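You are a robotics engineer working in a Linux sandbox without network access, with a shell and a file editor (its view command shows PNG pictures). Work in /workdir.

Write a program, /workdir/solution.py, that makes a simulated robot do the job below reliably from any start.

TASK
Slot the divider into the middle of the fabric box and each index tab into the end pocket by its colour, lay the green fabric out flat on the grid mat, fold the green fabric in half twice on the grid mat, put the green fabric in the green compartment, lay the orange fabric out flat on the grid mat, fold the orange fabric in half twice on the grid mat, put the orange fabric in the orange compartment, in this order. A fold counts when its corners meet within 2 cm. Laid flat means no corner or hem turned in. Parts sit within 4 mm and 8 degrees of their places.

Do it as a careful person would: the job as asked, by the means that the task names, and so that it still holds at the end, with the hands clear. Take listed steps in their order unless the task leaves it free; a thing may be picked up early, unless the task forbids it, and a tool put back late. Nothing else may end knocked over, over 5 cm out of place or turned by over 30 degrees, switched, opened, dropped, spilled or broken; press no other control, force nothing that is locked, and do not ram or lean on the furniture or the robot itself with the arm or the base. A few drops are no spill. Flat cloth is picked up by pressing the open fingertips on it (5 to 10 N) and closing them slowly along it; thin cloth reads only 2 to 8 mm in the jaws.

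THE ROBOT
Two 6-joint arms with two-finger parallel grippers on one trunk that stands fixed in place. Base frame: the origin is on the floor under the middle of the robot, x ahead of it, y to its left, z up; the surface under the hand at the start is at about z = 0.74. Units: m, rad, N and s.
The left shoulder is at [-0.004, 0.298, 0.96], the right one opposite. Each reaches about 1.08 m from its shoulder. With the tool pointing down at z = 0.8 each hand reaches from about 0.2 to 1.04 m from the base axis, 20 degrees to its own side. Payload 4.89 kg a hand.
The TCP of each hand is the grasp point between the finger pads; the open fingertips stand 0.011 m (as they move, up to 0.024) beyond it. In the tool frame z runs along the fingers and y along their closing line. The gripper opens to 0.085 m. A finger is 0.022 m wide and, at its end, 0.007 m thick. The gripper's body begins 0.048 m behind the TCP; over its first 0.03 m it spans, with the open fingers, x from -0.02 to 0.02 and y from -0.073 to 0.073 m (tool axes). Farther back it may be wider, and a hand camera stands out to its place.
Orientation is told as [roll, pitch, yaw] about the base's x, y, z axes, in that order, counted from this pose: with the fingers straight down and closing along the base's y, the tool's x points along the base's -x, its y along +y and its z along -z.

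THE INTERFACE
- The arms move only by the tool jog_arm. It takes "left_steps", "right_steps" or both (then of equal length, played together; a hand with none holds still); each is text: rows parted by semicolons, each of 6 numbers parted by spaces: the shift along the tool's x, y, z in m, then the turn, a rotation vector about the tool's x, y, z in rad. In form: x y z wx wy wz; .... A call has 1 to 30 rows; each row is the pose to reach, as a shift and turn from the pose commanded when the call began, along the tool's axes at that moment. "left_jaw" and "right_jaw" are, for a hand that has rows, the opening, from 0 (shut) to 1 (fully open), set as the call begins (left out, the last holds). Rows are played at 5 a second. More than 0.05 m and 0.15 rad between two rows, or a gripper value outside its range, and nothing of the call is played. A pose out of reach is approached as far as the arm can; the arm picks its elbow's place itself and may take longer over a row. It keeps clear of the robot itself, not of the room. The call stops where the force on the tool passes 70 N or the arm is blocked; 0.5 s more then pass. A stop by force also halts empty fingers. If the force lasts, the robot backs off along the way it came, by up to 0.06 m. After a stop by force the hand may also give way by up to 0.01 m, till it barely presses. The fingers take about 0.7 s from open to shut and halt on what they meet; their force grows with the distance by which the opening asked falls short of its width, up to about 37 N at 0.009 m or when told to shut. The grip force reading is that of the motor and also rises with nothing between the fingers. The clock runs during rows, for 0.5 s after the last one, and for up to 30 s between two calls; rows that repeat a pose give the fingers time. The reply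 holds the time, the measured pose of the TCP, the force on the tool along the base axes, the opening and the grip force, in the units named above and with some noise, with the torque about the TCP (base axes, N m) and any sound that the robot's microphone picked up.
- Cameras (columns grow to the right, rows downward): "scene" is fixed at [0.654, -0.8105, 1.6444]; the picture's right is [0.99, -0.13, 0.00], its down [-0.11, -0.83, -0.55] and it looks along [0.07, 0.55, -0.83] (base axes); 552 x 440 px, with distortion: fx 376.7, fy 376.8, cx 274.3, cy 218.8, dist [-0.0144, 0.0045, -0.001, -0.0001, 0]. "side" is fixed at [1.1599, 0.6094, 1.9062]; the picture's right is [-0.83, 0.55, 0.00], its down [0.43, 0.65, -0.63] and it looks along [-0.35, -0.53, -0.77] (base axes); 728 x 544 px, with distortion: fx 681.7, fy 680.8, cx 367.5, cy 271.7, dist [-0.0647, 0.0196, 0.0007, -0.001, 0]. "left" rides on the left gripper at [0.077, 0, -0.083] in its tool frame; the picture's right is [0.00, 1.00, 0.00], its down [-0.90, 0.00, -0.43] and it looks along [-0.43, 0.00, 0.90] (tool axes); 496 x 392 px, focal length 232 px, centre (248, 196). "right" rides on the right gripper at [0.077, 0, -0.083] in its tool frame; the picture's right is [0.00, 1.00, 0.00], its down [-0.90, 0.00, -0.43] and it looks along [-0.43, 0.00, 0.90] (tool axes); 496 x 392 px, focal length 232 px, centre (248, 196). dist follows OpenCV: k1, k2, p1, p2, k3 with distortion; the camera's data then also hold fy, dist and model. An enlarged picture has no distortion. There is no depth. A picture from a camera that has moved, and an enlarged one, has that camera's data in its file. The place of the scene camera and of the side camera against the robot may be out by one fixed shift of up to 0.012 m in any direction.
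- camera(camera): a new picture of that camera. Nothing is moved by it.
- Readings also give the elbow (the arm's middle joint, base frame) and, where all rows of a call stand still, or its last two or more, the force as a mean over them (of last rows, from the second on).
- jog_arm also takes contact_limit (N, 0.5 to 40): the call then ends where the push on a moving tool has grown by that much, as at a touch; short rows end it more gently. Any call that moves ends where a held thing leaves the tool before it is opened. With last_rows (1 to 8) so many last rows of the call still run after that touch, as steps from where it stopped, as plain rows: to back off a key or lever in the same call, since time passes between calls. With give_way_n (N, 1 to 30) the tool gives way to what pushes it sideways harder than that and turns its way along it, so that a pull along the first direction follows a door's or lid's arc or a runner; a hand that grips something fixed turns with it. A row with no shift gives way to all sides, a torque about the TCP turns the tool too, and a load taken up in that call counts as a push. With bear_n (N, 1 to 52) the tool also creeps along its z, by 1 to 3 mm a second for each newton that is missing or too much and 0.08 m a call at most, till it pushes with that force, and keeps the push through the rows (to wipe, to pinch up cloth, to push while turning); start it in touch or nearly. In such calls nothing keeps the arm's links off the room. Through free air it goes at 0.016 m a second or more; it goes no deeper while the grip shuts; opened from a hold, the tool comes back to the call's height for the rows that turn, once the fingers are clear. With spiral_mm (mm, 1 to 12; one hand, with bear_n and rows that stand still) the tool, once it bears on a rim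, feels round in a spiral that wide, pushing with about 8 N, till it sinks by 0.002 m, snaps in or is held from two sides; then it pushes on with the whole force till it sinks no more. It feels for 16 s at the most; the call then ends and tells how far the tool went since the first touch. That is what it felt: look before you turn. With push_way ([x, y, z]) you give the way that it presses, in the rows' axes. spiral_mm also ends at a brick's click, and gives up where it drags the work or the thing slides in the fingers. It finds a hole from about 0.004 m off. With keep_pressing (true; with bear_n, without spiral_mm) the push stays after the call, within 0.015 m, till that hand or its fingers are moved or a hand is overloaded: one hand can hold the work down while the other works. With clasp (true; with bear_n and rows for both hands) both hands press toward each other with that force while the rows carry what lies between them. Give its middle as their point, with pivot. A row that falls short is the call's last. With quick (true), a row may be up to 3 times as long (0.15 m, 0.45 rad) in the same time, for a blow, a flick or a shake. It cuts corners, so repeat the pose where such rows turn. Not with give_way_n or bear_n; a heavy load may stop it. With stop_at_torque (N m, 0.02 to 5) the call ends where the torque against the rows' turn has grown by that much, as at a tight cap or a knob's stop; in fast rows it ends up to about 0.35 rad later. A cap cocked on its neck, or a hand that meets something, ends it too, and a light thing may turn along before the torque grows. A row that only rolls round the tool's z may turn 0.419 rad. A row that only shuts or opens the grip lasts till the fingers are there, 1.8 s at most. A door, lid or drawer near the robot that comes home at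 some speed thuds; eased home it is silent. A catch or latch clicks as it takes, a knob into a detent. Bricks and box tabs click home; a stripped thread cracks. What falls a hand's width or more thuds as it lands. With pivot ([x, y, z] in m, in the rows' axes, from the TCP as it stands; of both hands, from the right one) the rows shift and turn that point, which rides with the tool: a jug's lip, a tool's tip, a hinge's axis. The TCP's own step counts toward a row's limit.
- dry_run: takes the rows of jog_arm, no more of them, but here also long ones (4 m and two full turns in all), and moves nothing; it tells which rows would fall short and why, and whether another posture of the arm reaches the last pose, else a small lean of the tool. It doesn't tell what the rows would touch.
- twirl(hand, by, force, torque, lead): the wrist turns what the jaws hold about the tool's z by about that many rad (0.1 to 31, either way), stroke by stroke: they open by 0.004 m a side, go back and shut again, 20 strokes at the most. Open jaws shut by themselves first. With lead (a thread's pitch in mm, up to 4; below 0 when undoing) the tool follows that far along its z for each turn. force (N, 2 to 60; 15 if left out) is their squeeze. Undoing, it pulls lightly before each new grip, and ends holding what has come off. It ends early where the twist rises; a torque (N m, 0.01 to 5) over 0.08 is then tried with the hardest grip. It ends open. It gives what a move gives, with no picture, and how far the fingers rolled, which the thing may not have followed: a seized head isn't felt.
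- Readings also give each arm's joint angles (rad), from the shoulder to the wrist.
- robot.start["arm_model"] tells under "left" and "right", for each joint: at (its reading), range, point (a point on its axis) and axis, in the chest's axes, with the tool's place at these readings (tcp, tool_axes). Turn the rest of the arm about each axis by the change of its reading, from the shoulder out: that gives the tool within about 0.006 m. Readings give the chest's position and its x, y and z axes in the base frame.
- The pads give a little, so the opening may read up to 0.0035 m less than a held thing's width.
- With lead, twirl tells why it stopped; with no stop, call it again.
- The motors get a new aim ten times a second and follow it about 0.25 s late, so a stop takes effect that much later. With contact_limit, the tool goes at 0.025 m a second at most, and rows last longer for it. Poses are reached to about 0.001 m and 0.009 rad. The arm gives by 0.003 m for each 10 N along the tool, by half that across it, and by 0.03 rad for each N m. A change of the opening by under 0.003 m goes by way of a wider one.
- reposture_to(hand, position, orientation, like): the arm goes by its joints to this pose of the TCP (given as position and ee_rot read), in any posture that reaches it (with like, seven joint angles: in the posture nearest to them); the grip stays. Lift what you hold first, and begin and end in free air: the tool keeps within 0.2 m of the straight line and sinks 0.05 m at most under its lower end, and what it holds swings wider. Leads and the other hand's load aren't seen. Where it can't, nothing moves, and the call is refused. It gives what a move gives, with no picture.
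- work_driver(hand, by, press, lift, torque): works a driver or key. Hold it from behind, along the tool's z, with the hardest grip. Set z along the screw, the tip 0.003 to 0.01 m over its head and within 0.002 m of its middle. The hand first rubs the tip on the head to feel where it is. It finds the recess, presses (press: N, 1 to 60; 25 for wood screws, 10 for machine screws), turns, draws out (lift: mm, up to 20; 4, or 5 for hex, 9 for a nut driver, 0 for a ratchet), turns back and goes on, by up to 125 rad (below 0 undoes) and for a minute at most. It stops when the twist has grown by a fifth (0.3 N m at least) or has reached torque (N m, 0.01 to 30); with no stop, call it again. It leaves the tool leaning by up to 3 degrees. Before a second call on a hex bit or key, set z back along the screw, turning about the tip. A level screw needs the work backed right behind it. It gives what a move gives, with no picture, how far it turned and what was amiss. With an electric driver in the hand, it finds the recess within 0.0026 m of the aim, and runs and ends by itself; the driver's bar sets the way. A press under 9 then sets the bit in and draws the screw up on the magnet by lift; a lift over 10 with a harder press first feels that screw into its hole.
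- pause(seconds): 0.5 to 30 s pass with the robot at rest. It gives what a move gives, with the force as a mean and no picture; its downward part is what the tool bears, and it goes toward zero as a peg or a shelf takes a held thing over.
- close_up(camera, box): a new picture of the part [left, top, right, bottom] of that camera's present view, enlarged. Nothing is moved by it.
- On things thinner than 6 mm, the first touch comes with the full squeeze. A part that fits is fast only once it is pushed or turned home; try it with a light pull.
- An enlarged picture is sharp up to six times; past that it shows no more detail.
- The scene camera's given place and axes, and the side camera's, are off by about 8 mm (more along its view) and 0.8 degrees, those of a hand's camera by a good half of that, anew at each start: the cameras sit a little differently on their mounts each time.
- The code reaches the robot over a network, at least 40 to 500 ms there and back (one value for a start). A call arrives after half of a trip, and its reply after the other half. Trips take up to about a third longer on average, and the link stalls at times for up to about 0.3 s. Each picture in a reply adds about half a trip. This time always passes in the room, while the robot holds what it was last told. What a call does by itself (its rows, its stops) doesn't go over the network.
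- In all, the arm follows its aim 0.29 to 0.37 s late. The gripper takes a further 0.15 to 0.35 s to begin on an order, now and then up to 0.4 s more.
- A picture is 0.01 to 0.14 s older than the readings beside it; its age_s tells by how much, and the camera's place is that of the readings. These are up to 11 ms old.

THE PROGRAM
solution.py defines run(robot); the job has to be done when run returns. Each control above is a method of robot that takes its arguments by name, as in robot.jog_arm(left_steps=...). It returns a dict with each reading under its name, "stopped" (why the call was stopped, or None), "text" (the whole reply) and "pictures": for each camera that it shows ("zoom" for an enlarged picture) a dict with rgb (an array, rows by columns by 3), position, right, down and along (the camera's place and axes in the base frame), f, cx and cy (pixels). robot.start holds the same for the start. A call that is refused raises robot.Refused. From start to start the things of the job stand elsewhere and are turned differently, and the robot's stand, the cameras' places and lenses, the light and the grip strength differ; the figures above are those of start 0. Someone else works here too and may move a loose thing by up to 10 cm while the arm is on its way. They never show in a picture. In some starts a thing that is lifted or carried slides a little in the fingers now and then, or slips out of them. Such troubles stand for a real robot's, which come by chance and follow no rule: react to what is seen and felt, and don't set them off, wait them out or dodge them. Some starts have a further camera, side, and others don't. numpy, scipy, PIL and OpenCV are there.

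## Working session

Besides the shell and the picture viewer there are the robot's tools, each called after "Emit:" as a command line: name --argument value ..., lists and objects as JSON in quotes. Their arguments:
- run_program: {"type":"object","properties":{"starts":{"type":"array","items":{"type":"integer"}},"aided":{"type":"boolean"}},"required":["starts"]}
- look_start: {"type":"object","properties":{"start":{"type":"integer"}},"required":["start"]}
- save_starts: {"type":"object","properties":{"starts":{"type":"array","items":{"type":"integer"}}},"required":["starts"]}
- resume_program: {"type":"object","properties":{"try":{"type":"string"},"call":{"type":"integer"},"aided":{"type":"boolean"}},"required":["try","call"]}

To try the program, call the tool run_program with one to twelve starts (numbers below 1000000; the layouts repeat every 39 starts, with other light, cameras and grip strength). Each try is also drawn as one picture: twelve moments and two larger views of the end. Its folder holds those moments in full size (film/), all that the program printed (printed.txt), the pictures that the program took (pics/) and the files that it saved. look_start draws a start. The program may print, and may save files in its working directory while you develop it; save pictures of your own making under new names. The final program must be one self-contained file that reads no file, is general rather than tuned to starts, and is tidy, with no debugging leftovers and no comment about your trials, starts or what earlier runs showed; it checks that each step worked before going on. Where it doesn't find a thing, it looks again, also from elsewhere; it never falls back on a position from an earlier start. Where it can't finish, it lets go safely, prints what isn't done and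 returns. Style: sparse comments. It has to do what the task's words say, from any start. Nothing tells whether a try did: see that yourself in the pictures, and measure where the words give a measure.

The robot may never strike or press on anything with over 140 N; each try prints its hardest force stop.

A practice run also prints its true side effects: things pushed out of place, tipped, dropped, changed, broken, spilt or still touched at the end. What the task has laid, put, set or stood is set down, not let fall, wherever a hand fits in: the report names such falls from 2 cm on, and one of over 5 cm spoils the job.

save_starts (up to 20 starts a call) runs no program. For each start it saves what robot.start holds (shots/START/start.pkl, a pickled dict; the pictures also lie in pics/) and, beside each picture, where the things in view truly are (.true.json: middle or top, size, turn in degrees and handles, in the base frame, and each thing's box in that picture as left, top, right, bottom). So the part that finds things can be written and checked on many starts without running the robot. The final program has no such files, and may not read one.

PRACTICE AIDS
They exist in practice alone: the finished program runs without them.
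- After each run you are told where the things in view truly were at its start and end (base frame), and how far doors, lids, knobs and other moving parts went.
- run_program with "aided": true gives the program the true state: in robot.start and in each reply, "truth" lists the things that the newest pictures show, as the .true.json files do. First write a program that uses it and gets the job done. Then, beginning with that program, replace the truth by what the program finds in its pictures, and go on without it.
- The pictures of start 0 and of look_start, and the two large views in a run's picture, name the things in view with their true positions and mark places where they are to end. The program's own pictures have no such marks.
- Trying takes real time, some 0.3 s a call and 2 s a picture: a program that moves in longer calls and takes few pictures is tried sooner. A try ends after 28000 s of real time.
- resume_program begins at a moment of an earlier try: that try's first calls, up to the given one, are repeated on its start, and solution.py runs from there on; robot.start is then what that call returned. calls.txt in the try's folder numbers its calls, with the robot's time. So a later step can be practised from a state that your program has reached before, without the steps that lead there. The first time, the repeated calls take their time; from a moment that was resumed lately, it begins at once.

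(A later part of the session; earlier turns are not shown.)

```bash
cd /workdir && sed -n 1,270p src/38_fitter.py
```

```text
# ---------------------------------------------------------------- fitting the divider and the tabs

NAMES = {'brown': 'divider', 'green': 'green index tab', 'orange': 'orange index tab'}
SEATS = {'brown': (0.0, 0.0, 0.006), 'green': (-0.1775, 0.0, 0.022), 'orange': (0.1775, 0.0, 0.022)}
RIM = 0.05
LANDING = (0.0, 0.03, 0.11)
Hold = collections.namedtuple('Hold', 'frame width flat')


def hold(fingers, closing, tip, width, flat=False):
    """The tool's frame in a part's frame, with the fingertips at a point; 'flat' is for a part that lies."""
    R = tool_frame(fingers, closing)
    return Hold(Frame(tip - np.interp(width, [0.02, 0.036, 0.052], [FINGERTIP, 0.0235, 0.021]) * R[:, 2], R), width, flat)


def holds(name):
    """The holds in which a part can be slotted in, the most upright first."""
    width, thick, top = PARTS[name].high * [2, 2, 1]
    leans = [(np.sin(lean), np.cos(lean)) for lean in np.radians(np.arange(0, 51, 5))]
    by_faces = [hold([k * s, 0, -c], [0, side, 0], [0.012 * k * s, 0, top - 0.021 + 0.011 * s], thick)
                for s, c in leans[:8 if name == 'brown' else None] for k in ((1, -1) if s else (1,)) for side in (1, -1)]
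    if name == 'brown':
        return by_faces
    by_edges = [hold([0, s, -c], [-1, 0, 0], [0, min(0.012 * s, 0.004), top - 0.018 + 0.011 * s], width) for s, c in leans]
    return by_edges + by_faces + [hold([0, 1, -1], [-1, 0, 0], [0, -0.0058, top - 0.017], width, True)]


def lifts(name):
    """Holds from all sides, which only serve to lift a part out of an awkward place."""
    shape, (across, normal, _), found = PARTS[name], np.eye(3), []
    if name == 'brown':
        bars = [(np.array([x, 0, height / 2]), UP, height) for x, height in ((0.058, 0.044), (-0.058, 0.044), (0.0, 0.066))]
    else:
        bars = [(shape.middle + s * np.cross(normal, axis), axis, (shape.high - shape.low) @ axis) for s in (0.0, 0.013, -0.013) for axis in (across, UP)]
    for (middle, axis, width), angle, side in itertools.product(bars, np.radians(np.arange(0, 360, 15)), (1, -1)):
        fingers = turn(angle * normal) @ UP
        entry = shape.cast(middle - 0.2 * fingers, fingers[None])[0][0] - 0.2
        found.append(hold(fingers, side * normal, middle + (entry + 0.019) * fingers, 2 * shape.high[1]))
        fingers = turn(angle * axis) @ normal
        if abs(fingers[1]) > 0.7:
            found.append(hold(fingers, side * axis, middle + np.sign(fingers[1]) * (shape.high[1] - 0.011 * abs(np.sin(angle))) * normal, width, True))
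        elif name != 'brown':
            found += [hold(fingers, side * axis, middle + 0.003 * fingers + s * normal, width) for s in (0.0, 0.007, -0.007)]
    return found


HOLDS = {name: holds(name) for name in PARTS}
ACROSS = [hold([0, 1, 0], [0, 0, side], [0.058 * k, 0.003, 0.022], 0.044, True) for k in (1, -1) for side in (1, -1)]


def alike(name, frame):
    """The frames in which a part looks the same."""
    frames = [frame] if name == 'brown' else [frame, frame.nudged([0, 0, PARTS[name].high[2], np.pi, 0, 0])]
    return [Frame(frame.p, R) for frame in frames for R in (frame.R, flipped(frame.R))]


class Fitter:
    """Takes the divider and the tabs to their seats in the box."""

    def __init__(self, cell):
        self.cell, self.body, self.eyes = cell, cell.body, cell.eyes
        self.racked, self.drawn = set(PARTS), np.zeros(2)
        self.held, self.sure = None, True

    def tool(self, hand):
        return Frame(*self.body.pose(hand))

    def seats(self, name):
        return alike(name, self.cell.box.holding(Frame.flat(SEATS[name], np.pi / 2)))[:2]

    def is_seated(self, name):
        middle = PARTS[name].middle
        return any(norm(seat.place(middle) - frame.place(middle)) < 0.005 and norm(rotvec(seat.R.T @ frame.R)) < 0.14
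                   for seat in self.seats(name) for frame in alike(name, self.cell.parts[name]))

    def refit(self, views, name, frame, spread):
        """A resting part's frame, and how sure that is."""
        racks = {name: frame} if name in self.racked and frame.R[2, 2] > 0.9 else self.cell.racks
        others = self.cell.scene(name, hands=len(views) == 1) + [(RACKS[slot], place) for slot, place in racks.items()]
        frame, share = fit(views, PARTS[name], frame, spread, np.geomspace(max(spread[0], 0.003), 0.001, 4), others)
        return settled(PARTS[name], frame), share

    def record(self, name, frame):
        """Notes where a part is; while it is in the rack, the rack's empty slots move along."""
        racks = self.cell.racks
        self.cell.parts[name] = frame
        if name in self.racked:
            if name in racks and name == min(self.racked):
                frame = max(alike(name, frame)[:2], key=lambda frame: frame.R[:, 0] @ racks[name].R[:, 0])
                racks.update({slot: frame.holding(racks[name].relative(racks[slot])) for slot in set(racks) - self.racked})
            racks[name] = frame

    def look_round(self, near, ways):
        """Close views of a place from those of the given sides that the hand can get to."""
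        views = []
        for swing, tilt in ways:
            with contextlib.suppress(Trouble):
                views.append(self.cell.view_of(near + 0.025 * UP, swing, tilt, 0.3, size=0.13))
        return views

    def inspect(self, name, near):
        """Looks for the rack at a place; notes the parts in it and tells whether the named one is among them."""
        views, found = self.look_round(near, ((0.6, 0.75), (-0.6, 0.75))), set()
        for part in sorted(self.racked) if views else ():
            fits = [self.refit(views, part, frame, (0.008, 0.006, 0.1, 0.15)) for frame in spot_part(views, part, near, 0.16)]
            frame, share = max(fits, key=lambda option: option[1], default=(None, 0.0))
            note('inspect', part, np.round([s for _, s in fits], 2), frame and (frame.place(PARTS[part].middle), round(np.degrees(bearing(frame.R[:, 0]))), frame.R[2].round(2)))
            if share > 0.55:
                self.record(part, frame)
                found.add(part)
        return name in found

    def search(self, name, near):
        """A fallen part's likeliest frame at a place, and how sure that is."""
        cell = self.cell
        views = self.look_round(near, np.array([(0.6, 0.65), (0.0, 0.15), (-0.6, 0.65)]) + cell.chance.uniform(-0.1, 0.1, (3, 2)) * [2, 1])
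        if len(views) < 2:
            return None, 0.0
        search = Search(views, name, cell.obstacles(name), near)
        frames = search.best(cell.chance, 0.13)
        best = max(frames, key=search.score)
        known = [frame for frame in (self.seats(name)[0], cell.racks.get(name)) if frame and norm(frame.p - near) < 0.13]
        fits = [self.refit(views, name, frame, (0.006, 0.005, 0.1, 0.1)) for frame in frames + known]
        note('search', name, near[:2], np.round([search.score(f) for f in frames], 2), [(round(float(s), 2), round(float(search.score(f)), 2)) for f, s in fits])
        frame, share = max((option for option in fits if search.score(option[0]) > search.score(best) - 0.3), key=lambda option: option[1], default=(None, 0.0))
        return (frame, search.score(best) + 0.3) if share > 0.6 else (best, search.score(best))

    def places(self, name, views):
        """Where to look for a part: where it last was, then wherever its colour shows, and in the box."""
        cell, tried = self.cell, []
        for attempt in range(-1, 4):
            if attempt < 0:
                frames = [cell.parts.pop(name)] if name in cell.parts else []
            else:
                frames = spot_part(views if views and not attempt else cell.overview(attempt), name, cell.mat.p, 0.5)[:3]
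                frames[1:1] = [cell.box.nudged([0.6 * SEATS[name][0], 0, 0, 0, 0, 0])] * (name not in self.racked)
            for near in (at_height(frame.place(PARTS[name].middle), cell.mat.p[2]) for frame in frames):
                if all(norm(near - place) > 0.07 for place in tried):
                    tried.append(near)
                    yield near

    def least(self, name, frame):
        """The score that a fallen part needs to count as found; in the box, much of it is hidden or like the ground."""
        inside = (np.abs(self.cell.box.local(frame.place(PARTS[name].middle))[:2]) < BOX.high[:2] - [0.01, 0]).all()
        return (0.65 if name == 'brown' else 0.85) if inside else 1.0

    def locate(self, name, views=()):
        if name in self.racked and any(self.inspect(name, near) for near in self.places(name, views)):
            return
        self.racked.discard(name)
        frame, best = None, 0.0
        for near in itertools.islice(self.places(name, views), 8):
            found, score = self.search(name, near)
            middle = found and at_height(found.place(PARTS[name].middle), near[2])
            if score > 0.55 and (score < 1.0 or norm(middle - near) > 0.08):
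                found, score = max((found, score), self.search(name, middle), key=lambda option: option[1])
            if score > best and score > self.least(name, found):
                frame, best = found, score
            self.sure = best > (1.0 if name == 'brown' else 0.85)
            if self.sure:
                break
        if frame is None:
            raise Trouble('the %s was not found' % NAMES[name])
        note('located', name, (1000 * self.cell.box.local(frame.place(PARTS[name].middle))).round(), frame.R[2].round(2), '%.2f' % best, truly(self, name, frame))
        self.cell.parts[name] = frame

    def reaches(self, hand, tool, rise, spare=0.004):
        arm = self.body.arms[hand]
        return all(arm.solve(tool.p + spare * arm.outward(tool.p) + z * UP, tool.R) is not None for z in (0.0, rise))

    def above(self, hand, tool):
        """Where the hand waits, and looks, before it grips."""
        p = tool.p - 0.045 * tool.R[:, 2] + 0.025 * UP
        return self.body.in_reach(hand, at_height(p, max(p[2], self.cell.mat.p[2] + 0.115)), tool.R)

    def can_take(self, hand, name, start, way, rise=0.025):
        tool, opening = start.holding(way.frame), way.width + 0.022
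        return (way.flat == (abs(start.R[2, 1]) > 0.7) and tool.R[2, 2] < -0.5 and self.reaches(hand, tool, rise)
                and all(self.cell.clear(tool.p - s * tool.R[:, 2], tool.R, opening, name) for s in (0.0, 0.02))
                and self.body.arms[hand].solve(*self.above(hand, tool)) is not None)

    def ways_to_take(self, hand, name, options, rise=0.025):
        for way, start in itertools.product(options, alike(name, self.cell.parts[name])):
            if self.can_take(hand, name, start, way, rise):
                yield start, way

    def seat_for(self, hand, name, grip, like):
        """Of a part's two seats, the one in reach that takes the least turning; None if neither is in reach."""
        for seat in sorted(self.seats(name), key=lambda seat: -seat.R[:, 0] @ like.R[:, 0]):
            if self.reaches(hand, seat.holding(grip), RIM + 0.004 - SEATS[name][2]):
                return seat
        return None

    def last_look(self, name, frame):
        """A part's frame as the waiting hand sees it; one in the rack has to show clearly."""
        view = self.eyes.look('right', frame.place(PARTS[name].corners), 0.03)
        for spread in ((0.0015, 0.0005, 0.005, 0.02), (0.006, 0.0005, 0.01, 0.06)):
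            seen, share = self.refit([view], name, frame, spread)
            note('last look', name, (1000 * frame.local(seen.p)).round(1), '%.2f' % share)
            if share > 0.4:
                return seen
        if name in self.racked:
            raise Trouble('the %s is no longer where it was' % NAMES[name])
        return frame

    def take(self, hand, name, start, way):
        """Looks once more from close by, then grips the part; gives the tool's frame in the part's."""
        body, above = self.body, self.above(hand, start.holding(way.frame))
        body.travel({hand: above, other(hand): self.cell.park(other(hand))}, {hand: min(way.width + 0.022, FULL_OPEN)})
        seen = self.last_look(name, start) if hand == 'right' else start
        tool = seen.holding(way.frame)
        if way.flat:
            tool.p[2] += 0.002
        body.move(hand, tool.p - 0.032 * tool.R[:, 2], tool.R, 0.12)
        if body.move(hand, *tool.pose, 0.025, contact_limit=8):
            body.move(hand, *above, 0.1)
            raise Trouble('something is in the way of the fingers at the %s' % NAMES[name])
        body.settle(hand, *tool.pose)
        self.held = hand, name, way.width
        pressing = {'bear_n': 3} if way.flat else {}
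        if way.flat:
            body.stay([hand], 4, **pressing)
        body.stay([hand], 5, 0.0, **pressing)
        note('gripped', body.width(hand), body.force(hand), np.degrees(np.arccos(min(-tool.R[2, 2], 1))).round())
        if not self.holds():
            self.release()
            raise Trouble('the fingers missed the %s' % NAMES[name])
        return seen.relative(self.tool(hand))

    def holds(self):
        hand, _, width = self.held
        return max(width - 0.007, 0.001) < self.body.width(hand) < width + 0.004

    def check_hold(self):
        if not self.holds():
            raise Trouble('the %s is not in the fingers' % NAMES[self.held[1]])

    def carry(self, route, speed=0.15):
        stopped = self.body.sweep({self.held[0]: route}, speed)
        self.cell.parts[self.held[1]] = Frame(self.tool(self.held[0]).p, np.eye(3))
        self.check_hold()
        if stopped:
            raise Trouble(stopped)

    def lift(self):
        """Draws the part straight up, then over its neighbours."""
        hand, name, _ = self.held
        p, R = self.body.pose(hand)
        self.racked.discard(name)
        self.carry([(p + 0.022 * UP, R)], 0.06)
        self.carry([self.body.in_reach(hand, p + 0.08 * UP, R)])

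    def release(self):
        (hand, _, width), self.held = self.held, None
        self.body.stay([hand], 5, max(width, self.body.width(hand)) + 0.016)
        p, R = self.body.pose(hand)
        self.body.sweep({hand: [(p - 0.03 * R[:, 2], R), self.body.in_reach(hand, p - 0.045 * R[:, 2] + 0.03 * UP, R)]}, 0.12)

    def set_down(self, R=None):
        """Lowers whatever is still held onto the mat and opens the fingers."""
        if self.held:
            body, (hand, name, _) = self.body, self.held
            p, Q = body.pose(hand)
            if name not in self.racked and body.width(hand) > 0.001:
                over = body.in_reach(hand, self.cell.mat.place(LANDING), Q if R is None else R)
                with contextlib.suppress(Trouble):
                    self.carry([body.in_reach(hand, at_height(p, max(p[2], over[0][2] + 0.04)), Q)])
                    body.travel({other(hand): self.cell.park(other(hand))})
```

```bash
cd /workdir && sed -n 271,525p src/38_fitter.py; cat body_job28.py
```

```text
                    self.carry([raised(over, 0.04), over])
                    body.move(hand, *raised(over, -0.1), 0.025, contact_limit=4)
            self.release()

    def laying(self, hand, grip):
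        """How to turn the hand so that the part comes to lie flat on the mat; None if it cannot."""
        over, options = self.cell.mat.place(LANDING), []
        for yaw, side in itertools.product(np.arange(8) * np.pi / 4, (1, -1)):
            R = turn(yaw * UP) @ tool_frame(self.body.arms['right'].outward(over), side * UP) @ grip.R
            R = turn(unit(np.cross(UP, R[:, 2])) * max(np.arccos(np.clip(-R[2, 2], -1, 1)) - 0.7, 0)) @ R
            if self.reaches(hand, Frame(over - 0.09 * UP, R), 0.13):
                options.append((abs(np.sin(yaw)) + 0.1 * norm(rotvec(self.tool(hand).R.T @ R)), R))
        return min(options, key=lambda option: option[0], default=(0, None))[1]

    def fetch(self, name):
        """Lays a fallen part on the mat by any hold that is to be had; tells whether there is one."""
        start, middle = self.cell.parts[name], PARTS[name].middle
        tip = lambda way: way.frame.place([0, 0, FINGERTIP])
        awkward = lambda way: start.holding(way.frame).R[2, 2] + 3 * norm(tip(way) - middle) + 20 * abs(tip(way)[1]) * (not way.flat)
        for way, hand in itertools.product(sorted(lifts(name), key=awkward), HANDS[::-1]):
            if (way.flat or start.place(tip(way))[2] > self.cell.mat.p[2] + 0.012) and self.can_take(hand, name, start, way):
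                note('fetch', hand, way.width, way.flat, (1000 * (tip(way) - middle)).round())
                grip = self.take(hand, name, start, way)
                self.lift()
                self.set_down(self.laying(hand, grip))
                return True
        return False

    def ways_out(self, name):
        """Level shifts that nothing blocks, by how well they bring a fallen part into the open and toward the mat."""
        cell, shape, frame = self.cell, PARTS[name], self.cell.parts[name]
        middle, rim, moves = frame.place(shape.middle), frame.place(shape.middle + Outline(shape).rim), []
        chart, tops = skyline(cell.obstacles(name), at_height(middle, cell.mat.p[2]))
        gaps = ndimage.distance_transform_edt(tops < cell.mat.p[2] + 0.012) * chart.step
        far = np.linalg.norm(chart.points - cell.mat.p, axis=2)
        wave, nearness = far < far.min() + 0.02, np.zeros(far.shape)
        for _ in range(130):
            wave = morph(wave, cv2.MORPH_DILATE, 2) & (gaps > 0.024)
            nearness += 2 * chart.step * wave
        sunk = lambda shift: np.maximum(sample(tops, chart.cell(rim + shift), 0) - rim[:, 2] - 0.004, 0).sum()
        for angle, length in itertools.product(np.arange(24) * np.pi / 12, np.arange(0.02, 0.16, 0.01)):
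            shift = length * heading(angle)
            if max(sunk(s * shift) for s in np.linspace(0.1, 1, 19)) <= sunk(0.0):
                room = np.minimum(sample(gaps, chart.cell(rim + shift), 0), 0.05)
                moves.append((room.min() + room.mean() - 0.05 * length + 0.6 * sample(nearness, chart.cell(middle + shift[None]), 0)[0], shift))
        return [shift for _, shift in sorted(moves, key=lambda move: -move[0])]

    def drag(self, name):
        """Presses the shut fingertips on a fallen part and slides it; tells whether there is a way to."""
        body, cell, shape, frame = self.body, self.cell, PARTS[name], self.cell.parts[name]
        middle, outline, lies = frame.place(shape.middle), Outline(shape), abs(frame.R[2, 1]) > 0.7
        points = sorted(frame.place(shape.middle + (outline.face if lies else outline.rim)), key=lambda p: norm(p - middle) - 3 * p[2] * (not lies))
        for shift, point, hand in itertools.product(self.ways_out(name)[:60:5], points[:20:2], HANDS[::-1]):
            out = body.arms[hand].outward(point)
            for lean, yaw in itertools.product(np.arange(0.0, 0.8, 0.12), (0.0, 1.6, -1.6, 3.0)):
                R = turn(lean * np.cross(out, UP)) @ leaning(turn(yaw * UP) @ np.cross(UP, out))
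                p = point + (0.003 + 0.011 * abs(R[2, 0])) * UP - FINGERTIP * R[:, 2]
                if all(self.reaches(hand, Frame(p + s * shift, R), 0.02) and cell.clear(p + s * shift, R, 0.0, name) for s in (0.0, 1.0, 0.5)):
                    note('drag', hand, (1000 * cell.box.local(point)).round(), (1000 * shift @ cell.box.R).round(), lean, yaw)
                    pressing = {'bear_n': 4, 'push_way': (-UP @ R).round(3).tolist()}
                    body.travel({hand: self.above(hand, Frame(p, R)), other(hand): cell.park(other(hand))}, {hand: 0.0})
                    body.move(hand, p + 0.01 * UP, R, 0.08)
                    body.stay([hand], 8, **pressing)
                    p = body.pose(hand)[0]
                    body.play({hand: [(p + s * shift, R) for s in eased(5 + int(norm(shift) / 0.007))]}, contact_limit=15, **pressing)
                    body.move(hand, *self.above(hand, self.tool(hand)), 0.1)
                    cell.parts[name] = Frame(frame.p + shift, frame.R)
                    return True
        return False

    def watch_from(self, hand, pose, target):
        """Where the free hand's camera sees the target crosswise to the view of the hand that holds it."""
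        watcher, options = other(hand), []
        sight = level(target - Frame(*pose).holding(self.eyes.mounts[hand]).p)
        for swing, tilt in itertools.product(np.arange(-1.8, 1.9, 0.2), (0.9, 1.05)):
            view = self.cell.viewpoint(watcher, target, swing, tilt, 0.33)
            if self.body.room({hand: pose, watcher: view}) > 0.05:
                across = abs(np.cross(level(view[1][:, 2]), sight)[2])
                options.append((min(across, 0.85) - 0.05 * abs(swing) - 0.1 * tilt, view))
        if not options:
            raise Trouble('the box is out of sight')
        return max(options, key=lambda option: option[0])[1]

    def gauge(self, hand, name, guess):
        """A part's frame against the box, from both hands' cameras; None if the box is no longer there."""
        cell, shape, views = self.cell, PARTS[name], []
        around = np.vstack([guess.place(shape.corners), self.seats(name)[0].place(shape.corners)])
        others = cell.scene(name, hands=True)[1:]
        for camera in (hand, other(hand)):
            view = self.eyes.look(camera, around, 0.03 if name == 'brown' else 0.07)
            box, share = fit([view], BOX, cell.box, (0.004, 0.002, 0.006, 0.012), (0.008, 0.004, 0.002, 0.001), others + [(shape, guess)])
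            note('register', camera, (1000 * cell.box.local(box.p)).round(1), '%.2f' % share)
            if share < 0.35:
                return None
            if camera == hand:
                cell.move_box(box)
            view.move_to(cell.box.holding(box.relative(view)))
            views.append(view)
        for reach in (0.006, 0.02):
            frame, share = fit(views, shape, guess, (reach, reach, 10 * reach, 0.03), (reach, 0.6 * reach, 0.002, 0.001), others + [(BOX, cell.box)])
            note('gauge', (1000 * guess.local(frame.p)).round(1), np.degrees(rotvec(guess.R.T @ frame.R)).round(1), (1000 * cell.box.local(frame.p)).round(1), '%.2f' % share)
            if share > 0.5:
                return frame
        raise Trouble('the %s is not where it was expected' % NAMES[name])

    def hover(self, hand, name, grip):
        """Carries the part across the mat to just over its seat, with the other hand watching."""
        body, here = self.body, self.tool(hand)
        seat = self.seat_for(hand, name, grip, here.holding(grip.inverse()))
        if seat is None:
            raise Trouble('the seat of the %s is out of reach' % NAMES[name])
        over = raised(seat.holding(grip).pose, RIM - SEATS[name][2])
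        body.travel({other(hand): self.watch_from(hand, over, seat.p + 0.04 * UP)})
        p, R = raised(over, 0.045)
        self.carry([body.in_reach(hand, p, R), body.in_reach(hand, p - 0.027 * UP, R)])

    def lower(self, hand, tool, height, outward):
        """Lowers the part from a height over its seat till it meets something; gives the height that is left.

        A tab passes outside the wall's top, then follows the wall into its pocket, more closely if it has caught on it."""
        depths = np.r_[0.002, 0.004, 0.006, 0.007, np.arange(0.008, 0.0161, 0.002), np.linspace(0.019, height - 0.0005, int(height / 0.003) - 5)]
        self.body.settle(hand, tool.p + 0.002 * outward + height * UP, tool.R)
        left = height
        for limit, inward in ((5, 0.0008), (9, 0.003)):
            way = [(np.interp(z, [0.006, 0.008, 0.016, 0.022], [0.002, -inward, -inward, 0.0]), min(height - z, left + 0.001))
                   for z in depths if height - z < left + 0.004]
            stopped = self.body.play({hand: [(tool.p + aside * outward + z * UP, tool.R) for aside, z in way]}, contact_limit=limit)
            left = self.body.pose(hand)[0][2] - tool.p[2]
            note('lower', (1000 * (self.body.pose(hand)[0] - tool.p) @ self.cell.box.R).round(1), self.body.force(hand), stopped and stopped[:160])
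            self.check_hold()
            if left < 0.005:
                break
        return left

    def insert(self, hand, name, grip):
        body, cell, height = self.body, self.cell, RIM + 0.003 - SEATS[name][2]
        self.hover(hand, name, grip)
        for attempt in range(7):
            part = self.gauge(hand, name, self.tool(hand).holding(grip.inverse()))
            self.check_hold()
            if part is None:
                if not cell.spot_box([self.eyes.look(other(hand))]):
                    raise Trouble('the box is no longer where it was')
                self.carry([body.in_reach(hand, *raised(body.pose(hand), 0.04))])
                self.hover(hand, name, grip)
                continue
            grip = part.relative(self.tool(hand))
            seat = max(self.seats(name), key=lambda seat: seat.R[:, 0] @ part.R[:, 0])
            tool = seat.nudged(np.r_[cell.chance.uniform(-0.001, 0.001, 2) * (attempt > 1), 0, 0, 0, 0]).holding(grip)
            if not self.reaches(hand, tool, height, -0.004):
                raise Trouble('the seat of the %s is out of reach' % NAMES[name])
            if self.lower(hand, tool, height, np.sign(SEATS[name][0]) * cell.box.R[:, 0]) < 0.006:
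                self.release()
                cell.parts[name] = seat
                cell.parts[name] = self.gauge(hand, name, seat) or Frame(tool.p, seat.R)
                return
            self.carry([raised(body.pose(hand), height + 0.004 - body.pose(hand)[0][2] + tool.p[2])], 0.06)
        raise Trouble('the %s does not go into its seat' % NAMES[name])

    def meeting(self, name, way):
        """A frame over the mat in which the left hand can take the part from the right, and its hold."""
        for yaw, tilt, k, second in itertools.product((0.0, 0.3, -0.3), (0.8, 0.6, 1.0), (1, -1), HOLDS[name][:2]):
            up, back = (turn(yaw * UP) @ turn([angle, 0, 0]) @ UP for angle in (-tilt, np.pi / 2 - tilt))
            frame = Frame(self.cell.mat.place([-0.05, 0.05 + 0.04 * k, 0.12]), np.column_stack([np.cross(up, back), -back, up]))
            poses = {'right': frame.holding(way.frame).pose, 'left': frame.holding(second.frame).pose}
            if self.body.room(poses) > -0.004 and self.seat_for('left', name, second.frame, frame):
                return frame, second
        return None

    def hand_over(self, name, grip, frame, way):
        body, tool = self.body, frame.holding(way.frame)
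        body.travel({'right': frame.holding(grip).pose, 'left': (tool.p - 0.08 * tool.R[:, 2], tool.R)}, {'left': 0.03})
        body.settle('right', *frame.holding(grip).pose)
        self.check_hold()
        seen, share = fit([self.eyes.look('left', frame.place(PARTS[name].corners), 0.03)], PARTS[name], frame, (0.004, 0.004, 0.03, 0.03),
                          (0.008, 0.004, 0.002), self.cell.scene(name, hands=True)[-2:])
        note('meeting', (1000 * frame.local(seen.p)).round(1), '%.2f' % share)
        tool = (seen if share > 0.4 else frame).holding(way.frame)
        body.move('left', tool.p - 0.035 * tool.R[:, 2], tool.R, 0.1)
        blocked = body.move('left', *tool.pose, 0.025, contact_limit=5)
        if not blocked:
            body.stay(['left'], 5, 0.0)
        note('handed', blocked, body.width('left'), body.force('left'))
        if blocked or abs(body.width('left') - way.width) > 0.004:
            body.move('left', tool.p - 0.08 * tool.R[:, 2], tool.R, 0.05, 0.03)
            raise Trouble('the left hand missed the %s' % NAMES[name])
        self.release()
        self.held = 'left', name, way.width
        body.travel({'right': self.cell.park('right')})
        self.carry([body.in_reach('left', self.cell.mat.place([0, 0.1, 0.15]), self.seat_for('left', name, way.frame, frame).holding(way.frame).R)])
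        return way.frame

    def draw_rack(self):
        """Slides the rack nearer by one of its parts, no more than brings them all into reach."""
        cell = self.cell
        middle = np.mean([frame.p for frame in cell.racks.values()], axis=0)
        out = self.body.arms['right'].outward(middle)
        moves = itertools.product(np.arange(0.008, 0.038 - self.drawn[0], 0.005), np.arange(-0.36, 0.37, 0.06))
        for shift, swing in sorted((move for move in moves if abs(move[1] + self.drawn[1]) < 0.37), key=lambda move: np.hypot(move[0], 0.1 * move[1])):
            move = Frame.flat(middle - shift * out, swing).holding(Frame.flat(-middle, 0.0))
            if all(any(self.reaches('right', move.holding(start).holding(way.frame), 0.025, 0.011) and self.seat_for('right', name, way.frame, start)
                       for way in HOLDS[name] if not way.flat for start in alike(name, cell.parts[name])[:2]) for name in self.racked):
                for name in sorted(self.racked):
                    for start, way in self.ways_to_take('right', name, HOLDS[name], 0.0):
                        note('draw', name, shift, swing)
                        self.take('right', name, start, way)
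                        self.drawn += shift, swing
                        self.body.move('right', *move.holding(self.tool('right')).pose, 0.02, contact_limit=12)
                        self.release()
                        return
        raise Trouble('the rack is out of reach')

    def attempt(self, name):
        for start, way in self.ways_to_take('right', name, HOLDS[name]):
            if self.seat_for('right', name, way.frame, start):
                grip = self.take('right', name, start, way)
                self.lift()
                return self.insert('right', name, grip)
        for start, way in self.ways_to_take('right', name, ACROSS if name == 'brown' else ()):
            if self.meeting(name, way):
                grip = self.take('right', name, start, way)
                self.lift()
                return self.insert('left', name, self.hand_over(name, grip, *self.meeting(name, way)))
        if name in self.racked:
            self.draw_rack()
        elif not self.fetch(name) and not (self.sure and self.drag(name)):
            raise Trouble('the %s cannot be gripped where it is' % NAMES[name])

    def slot(self, name):
        """Tries till the part is seen to sit in its seat, or the same trouble has come up too often."""
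        cell, trouble, troubles = self.cell, None, collections.Counter()
        for attempt in range(12):
            try:
                if cell.box is None or trouble:
                    views = cell.overview()
                    cell.find_box(views)
                    self.locate(name, views)
                elif attempt or name not in cell.parts:
                    self.locate(name)
                trouble = None
                if not self.is_seated(name):
                    self.attempt(name)
                if self.is_seated(name):
                    return
            except Trouble as failure:
                note('TROUBLE', failure)
                trouble = str(failure)
                troubles[trouble] += 1
                self.set_down()
                if troubles[trouble] > 3:
                    raise
        raise Trouble(trouble or 'the %s does not sit in its seat' % NAMES[name])

_run=run
_fm=Cell.find_mat
def find_mat(cell):
    _fm(cell); b=cell.body
    if START%4==0:
        try: b.robot.jog_arm(right_steps='1 0 0 0 0 0')
        except b.robot.Refused as e: note('refused ok',e)
        R=leaning(cell.mat.R[:,1]); p=cell.mat.p+FINGERTIP*UP
        b.travel({'right':(p+.07*UP,R)},{'right':0.0}); b.move('right',p+.01*UP,R,.08)
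        pr={'bear_n':4,'push_way':(-UP@R).round(3).tolist()}; b.stay(['right'],8,**pr); p=b.pose('right')[0]
        try: note('dragtest',b.play({'right':[(p+s*np.array([.04,0,0]),R) for s in eased(10)]},contact_limit=15,**pr),b.pose('right')[0]-p,b.force('right'))
        except Trouble as t: note('dragtest refused',t)
        b.move('right',p+.1*UP,R)
Cell.find_mat=find_mat
def run(robot):
    CAP[0]=1500
    try: _run(robot); note('END')
    except Exception: note(traceback.format_exc())
    savelog()
```

```bash
cd /workdir && cat tools/t_two.py | head -60; cat tools/fakefold.py | head -80; grep -n "def table_edge" -A22 src/10_vision.py; grep -n "class Frame" -A48 src/10_vision.py; sed -n 266,281p src/40_fabric.py; grep -h "] mat " runs/02[3-9]_*/notes.txt | grep -c None;  grep -h "] mat " runs/02[3-9]_*/notes.txt | wc -l; grep -h FLAT runs/029_*/notes.txt | awk '{print $6,$7,$8,$9,$10,$11,$12}' | tr '\n' ' '
```

```text
from lib import *
note=mark=lambda *a,**k:None
class R_:
    def __init__(s,n): s.start=start(n)
def mk(n):
    cell=Cell(R_(n)); F=Frame; cell.mat=F.flat([.725,-.226,.74],np.radians(-9)); cell.box=F.flat([.805,.055,.74],np.radians(-9)); cell.brink=.19
    for k in SEATS: cell.parts[k]=cell.box.holding(F.flat(SEATS[k],np.pi/2))
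    return cell
if __name__=='__main__':
  cell=mk(0); f=Fabric(cell,'green'); b=cell.body
  print(b.arms['left'].hand_length, b.arms['left'].points)
  for half in (.047,.04):
    for ang in np.radians([-90,-75,-60,-45,-30,0,30,45,60,75,90]):
        E=f.on_mat(-.02,0,ang); out=[]
        for tilt in (0,.1,.2,.3,.38,.5):
            best=-1
            for sides in itertools.product((1,-1),repeat=2):
                P={h:E.place([0,v,0]) for h,v in zip(HANDS,(half,-half))}; poses={}
                for sd,h in zip(sides,HANDS):
                    away=-np.sign((P[h]-E.p)@leaning(sd*E.R[:,0])[:,0]); poses[h]=Grip(b.arms[h],P[h],E.R[:,0],sd,tilt*away).start()
                if None not in poses.values() and all(cell.clear(*p) for p in poses.values()): best=max(best,b.room(poses))
            out.append(best)
        print(half,round(np.degrees(ang)),(np.array(out)*1000).round())
import sys,os; sys.path.insert(0,'/workdir/tools')
from fake import *
os.makedirs('/tmp/fk',exist_ok=True); os.chdir('/tmp/fk')
for n in map(int,sys.argv[1:]):
    if os.path.exists('notes.txt'): os.remove('notes.txt')
    G={}; exec(compile(open('/workdir/solution.py').read(),'sol','exec'),G); G['START']=n
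    f=Fake(n); f.green=n%2==0; f._n=7; brink=(n%3>0)==f.green
    f.scenes=[(0,0,.1,.122,.122,1),(-.088 if brink else -.03,.04,.02,.122,.061,1),(-.028 if brink else .03,.04,0,.061,.061,1)]
    cell=G['Cell'](f); F=G['Frame']; cell.mat=F.flat([.725,-.226,.74],np.radians(-9)); cell.box=F.flat([.805,.055,.74],np.radians(-9)); cell.brink=.19
    for k in G['SEATS']: cell.parts[k]=cell.box.holding(F.flat(G['SEATS'][k],np.pi/2))
    cell.racks={'brown':F.flat([.97,-.267,.746],np.radians(-123))}
    cell.find_box=lambda v=():None
    fab=G['Fabric'](cell,'green' if f.green else 'orange')
    sv=fab.survey
    def survey(near): f.k=fab.folds; return sv(near)
    fab.survey=survey
    class C:
        def __init__(s,v,c,fl): s.middle=fl.p; s.sides=np.zeros(2); s.fill=1.
        def is_neat(s): return True
    R=G['Contents']; G['Contents']=lambda *a:(R(*a),C(*a))[1]
    G['CAP'][0]=300
    try: fab.put_away()
    except Exception:
        import traceback; traceback.print_exc()
    print(os.popen("grep -v -E 'closed|pull' notes.txt | cut -c1-150 | head -30").read())
263:def table_edge(views, mat):
264-    """How far the table's near edge is from the middle of the mat; None if it is not close to the mat."""
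265-    points = mat.place([[-MAT[0] / 2 - 0.055, v, 0] for v in np.linspace(-0.15, 0.15, 31)])
266-    along, inward, gaps = np.tile(mat.R[:, 1], (31, 1)), np.tile(mat.R[:, 0], (31, 1)), []
267-    for view in views:
268-        found, _, steep = find_edges(view, np.sqrt(view.tones()[2]), points, along, 0.045 * view.scale(points[15]), inward)
269-        gaps.extend(-mat.local(view.on_plane(found[steep > 0.15], mat.p[2]))[:, 0])
270-    agreeing = max(([gap for gap in gaps if abs(gap - some) < 0.003] for some in gaps), key=len, default=[])
271-    return float(np.median(agreeing)) if len(agreeing) > 15 else None
272-
273-
274-class Eyes:
275-    """Takes pictures and corrects them for colour cast and for the hand cameras' seats."""
276-
277-    def __init__(self, body):
278-        self.body = body
279-        self.first = {name: View(picture) for name, picture in body.now['pictures'].items()}
280-        self.fixed = [name for name in self.first if name not in HANDS]
281-        self.white = {}
282-        self.seats = {hand: np.zeros(6) for hand in HANDS}
283-        self.mounts = {hand: Frame(*body.pose(hand)).relative(self.first[hand]) for hand in HANDS}
284-
285-    def look(self, camera, points=None, margin=0.02):
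162:class Frame:
163-    """Where a thing is and how it is turned."""
164-
165-    def __init__(self, p, R):
166-        self.p, self.R = np.array(p, float), np.array(R, float)
167-
168-    @classmethod
169-    def flat(cls, p, angle):
170-        return cls(p, turn(angle * UP))
171-
172-    def place(self, local):
173-        return self.p + np.asarray(local, float) @ self.R.T
174-
175-    def local(self, points):
176-        return (np.asarray(points, float) - self.p) @ self.R
177-
178-    def nudged(self, change):
179-        """Shifted and turned along its own axes."""
180-        return Frame(self.place(change[:3]), self.R @ turn(change[3:]))
181-
182-    def holding(self, inner):
183-        return Frame(self.place(inner.p), self.R @ inner.R)
184-
185-    def relative(self, other):
186-        return Frame(self.local(other.p), self.R.T @ other.R)
187-
188-    def inverse(self):
189-        return Frame(-self.p @ self.R, self.R.T)
190-
191-    @property
192-    def pose(self):
193-        return self.p, self.R
194-
195-
196-# ---------------------------------------------------------------- cameras and the mat
197-
198-MAT = np.array([0.32, 0.35])
199-TABLE_GUESS = 0.74
200-WHITE = 150
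201-
202-
203-def mat_blue(view):
204-    red, blue, bright = view.tones()
205-    return (blue - red > 0.25) & (blue > 0.08) & (bright > 35)
206-
207-
208-def spot_mat(views):
209-    """The grid mat's rough place, from the view that shows most of it."""
210-    chart = Chart(np.array([0.8, 0.0, TABLE_GUESS]), (0.55, 1.0), 0.004)
        self.slide(middle - back * flaw.outward, [(self.mat.place([u, v, 0]), angle) for u, v, angle in stops])

    def overhang(self, cloth):
        return (np.abs(self.mat.local(cloth.edge)[:, :2]) - MAT / 2).max()

    def iron(self, cloth):
        done = []
        for flaw in cloth.flaws():
            if len(done) < 3 and (flaw.size > 0.008 or not done) and all(norm(flaw.foot - stroke[0]) > 0.07 for stroke in done):
                note('flaw', self.mat.local(flaw.foot)[:2].round(2), '%.0f %.0f' % (1000 * flaw.size, 1000 * flaw.astride))
                done += self.smooth(flaw)
        mark(done, 'strokes')

    def let_go(self, opening=0.03):
        self.body.stay(self.held, 3, opening)
        self.withdraw()
0
84
[19. 3. 10. 5. 4. 8.] FLAT [ 5. -1. 3. 3. 2. 5.] [10. -1. 7. 5. 4. 6.] FLAT [11. -1. 7. 5. 3. 6.] FLAT [10. -1. 7. 4. 4. 7.] FLAT [10. -1. 8. 5. 4. 7.] FLAT [ 9. -4. 6. 4. 3. 6.] [ 6. -2. 7. 4. 3. 7.] [8. 2. 5. 4. 6. 6.] FLAT [10. 1. 4. 5. 5. 7.] FLAT [10. -1. 9. 2. 6. 7.] FLAT [7. 0. 6. 2. 8. 7.] FLAT [17. 1. 8. 6. 11. 9.] FLAT [7. 3. 5. 2. 5. 8.] FLAT [12. -6. 12. 3. 9. 9.] FLAT [12. -2. 7. 2. 3. 8.] FLAT [13. 2. 5. 2. 8. 8.] FLAT [9. 2. 4. 3. 5. 6.] FLAT [ 8. -0. 5. 2. 5. 6.] [12. -3. 6. 6. 5. 10.] FLAT [17. 1. 7. 4. 5. 6.] FLAT [ 6. -1. 5. 3. 8. 6.] [12. -0. 9. 5. 7. 6.] FLAT [15. -0. 8. 4. 10. 6.] FLAT [ 8. -4. 6. 5. 6. 6.] [ 7. -4. 5. 5. 6. 9.] [ 8. -2. 5. 4. 4. 8.] 
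```

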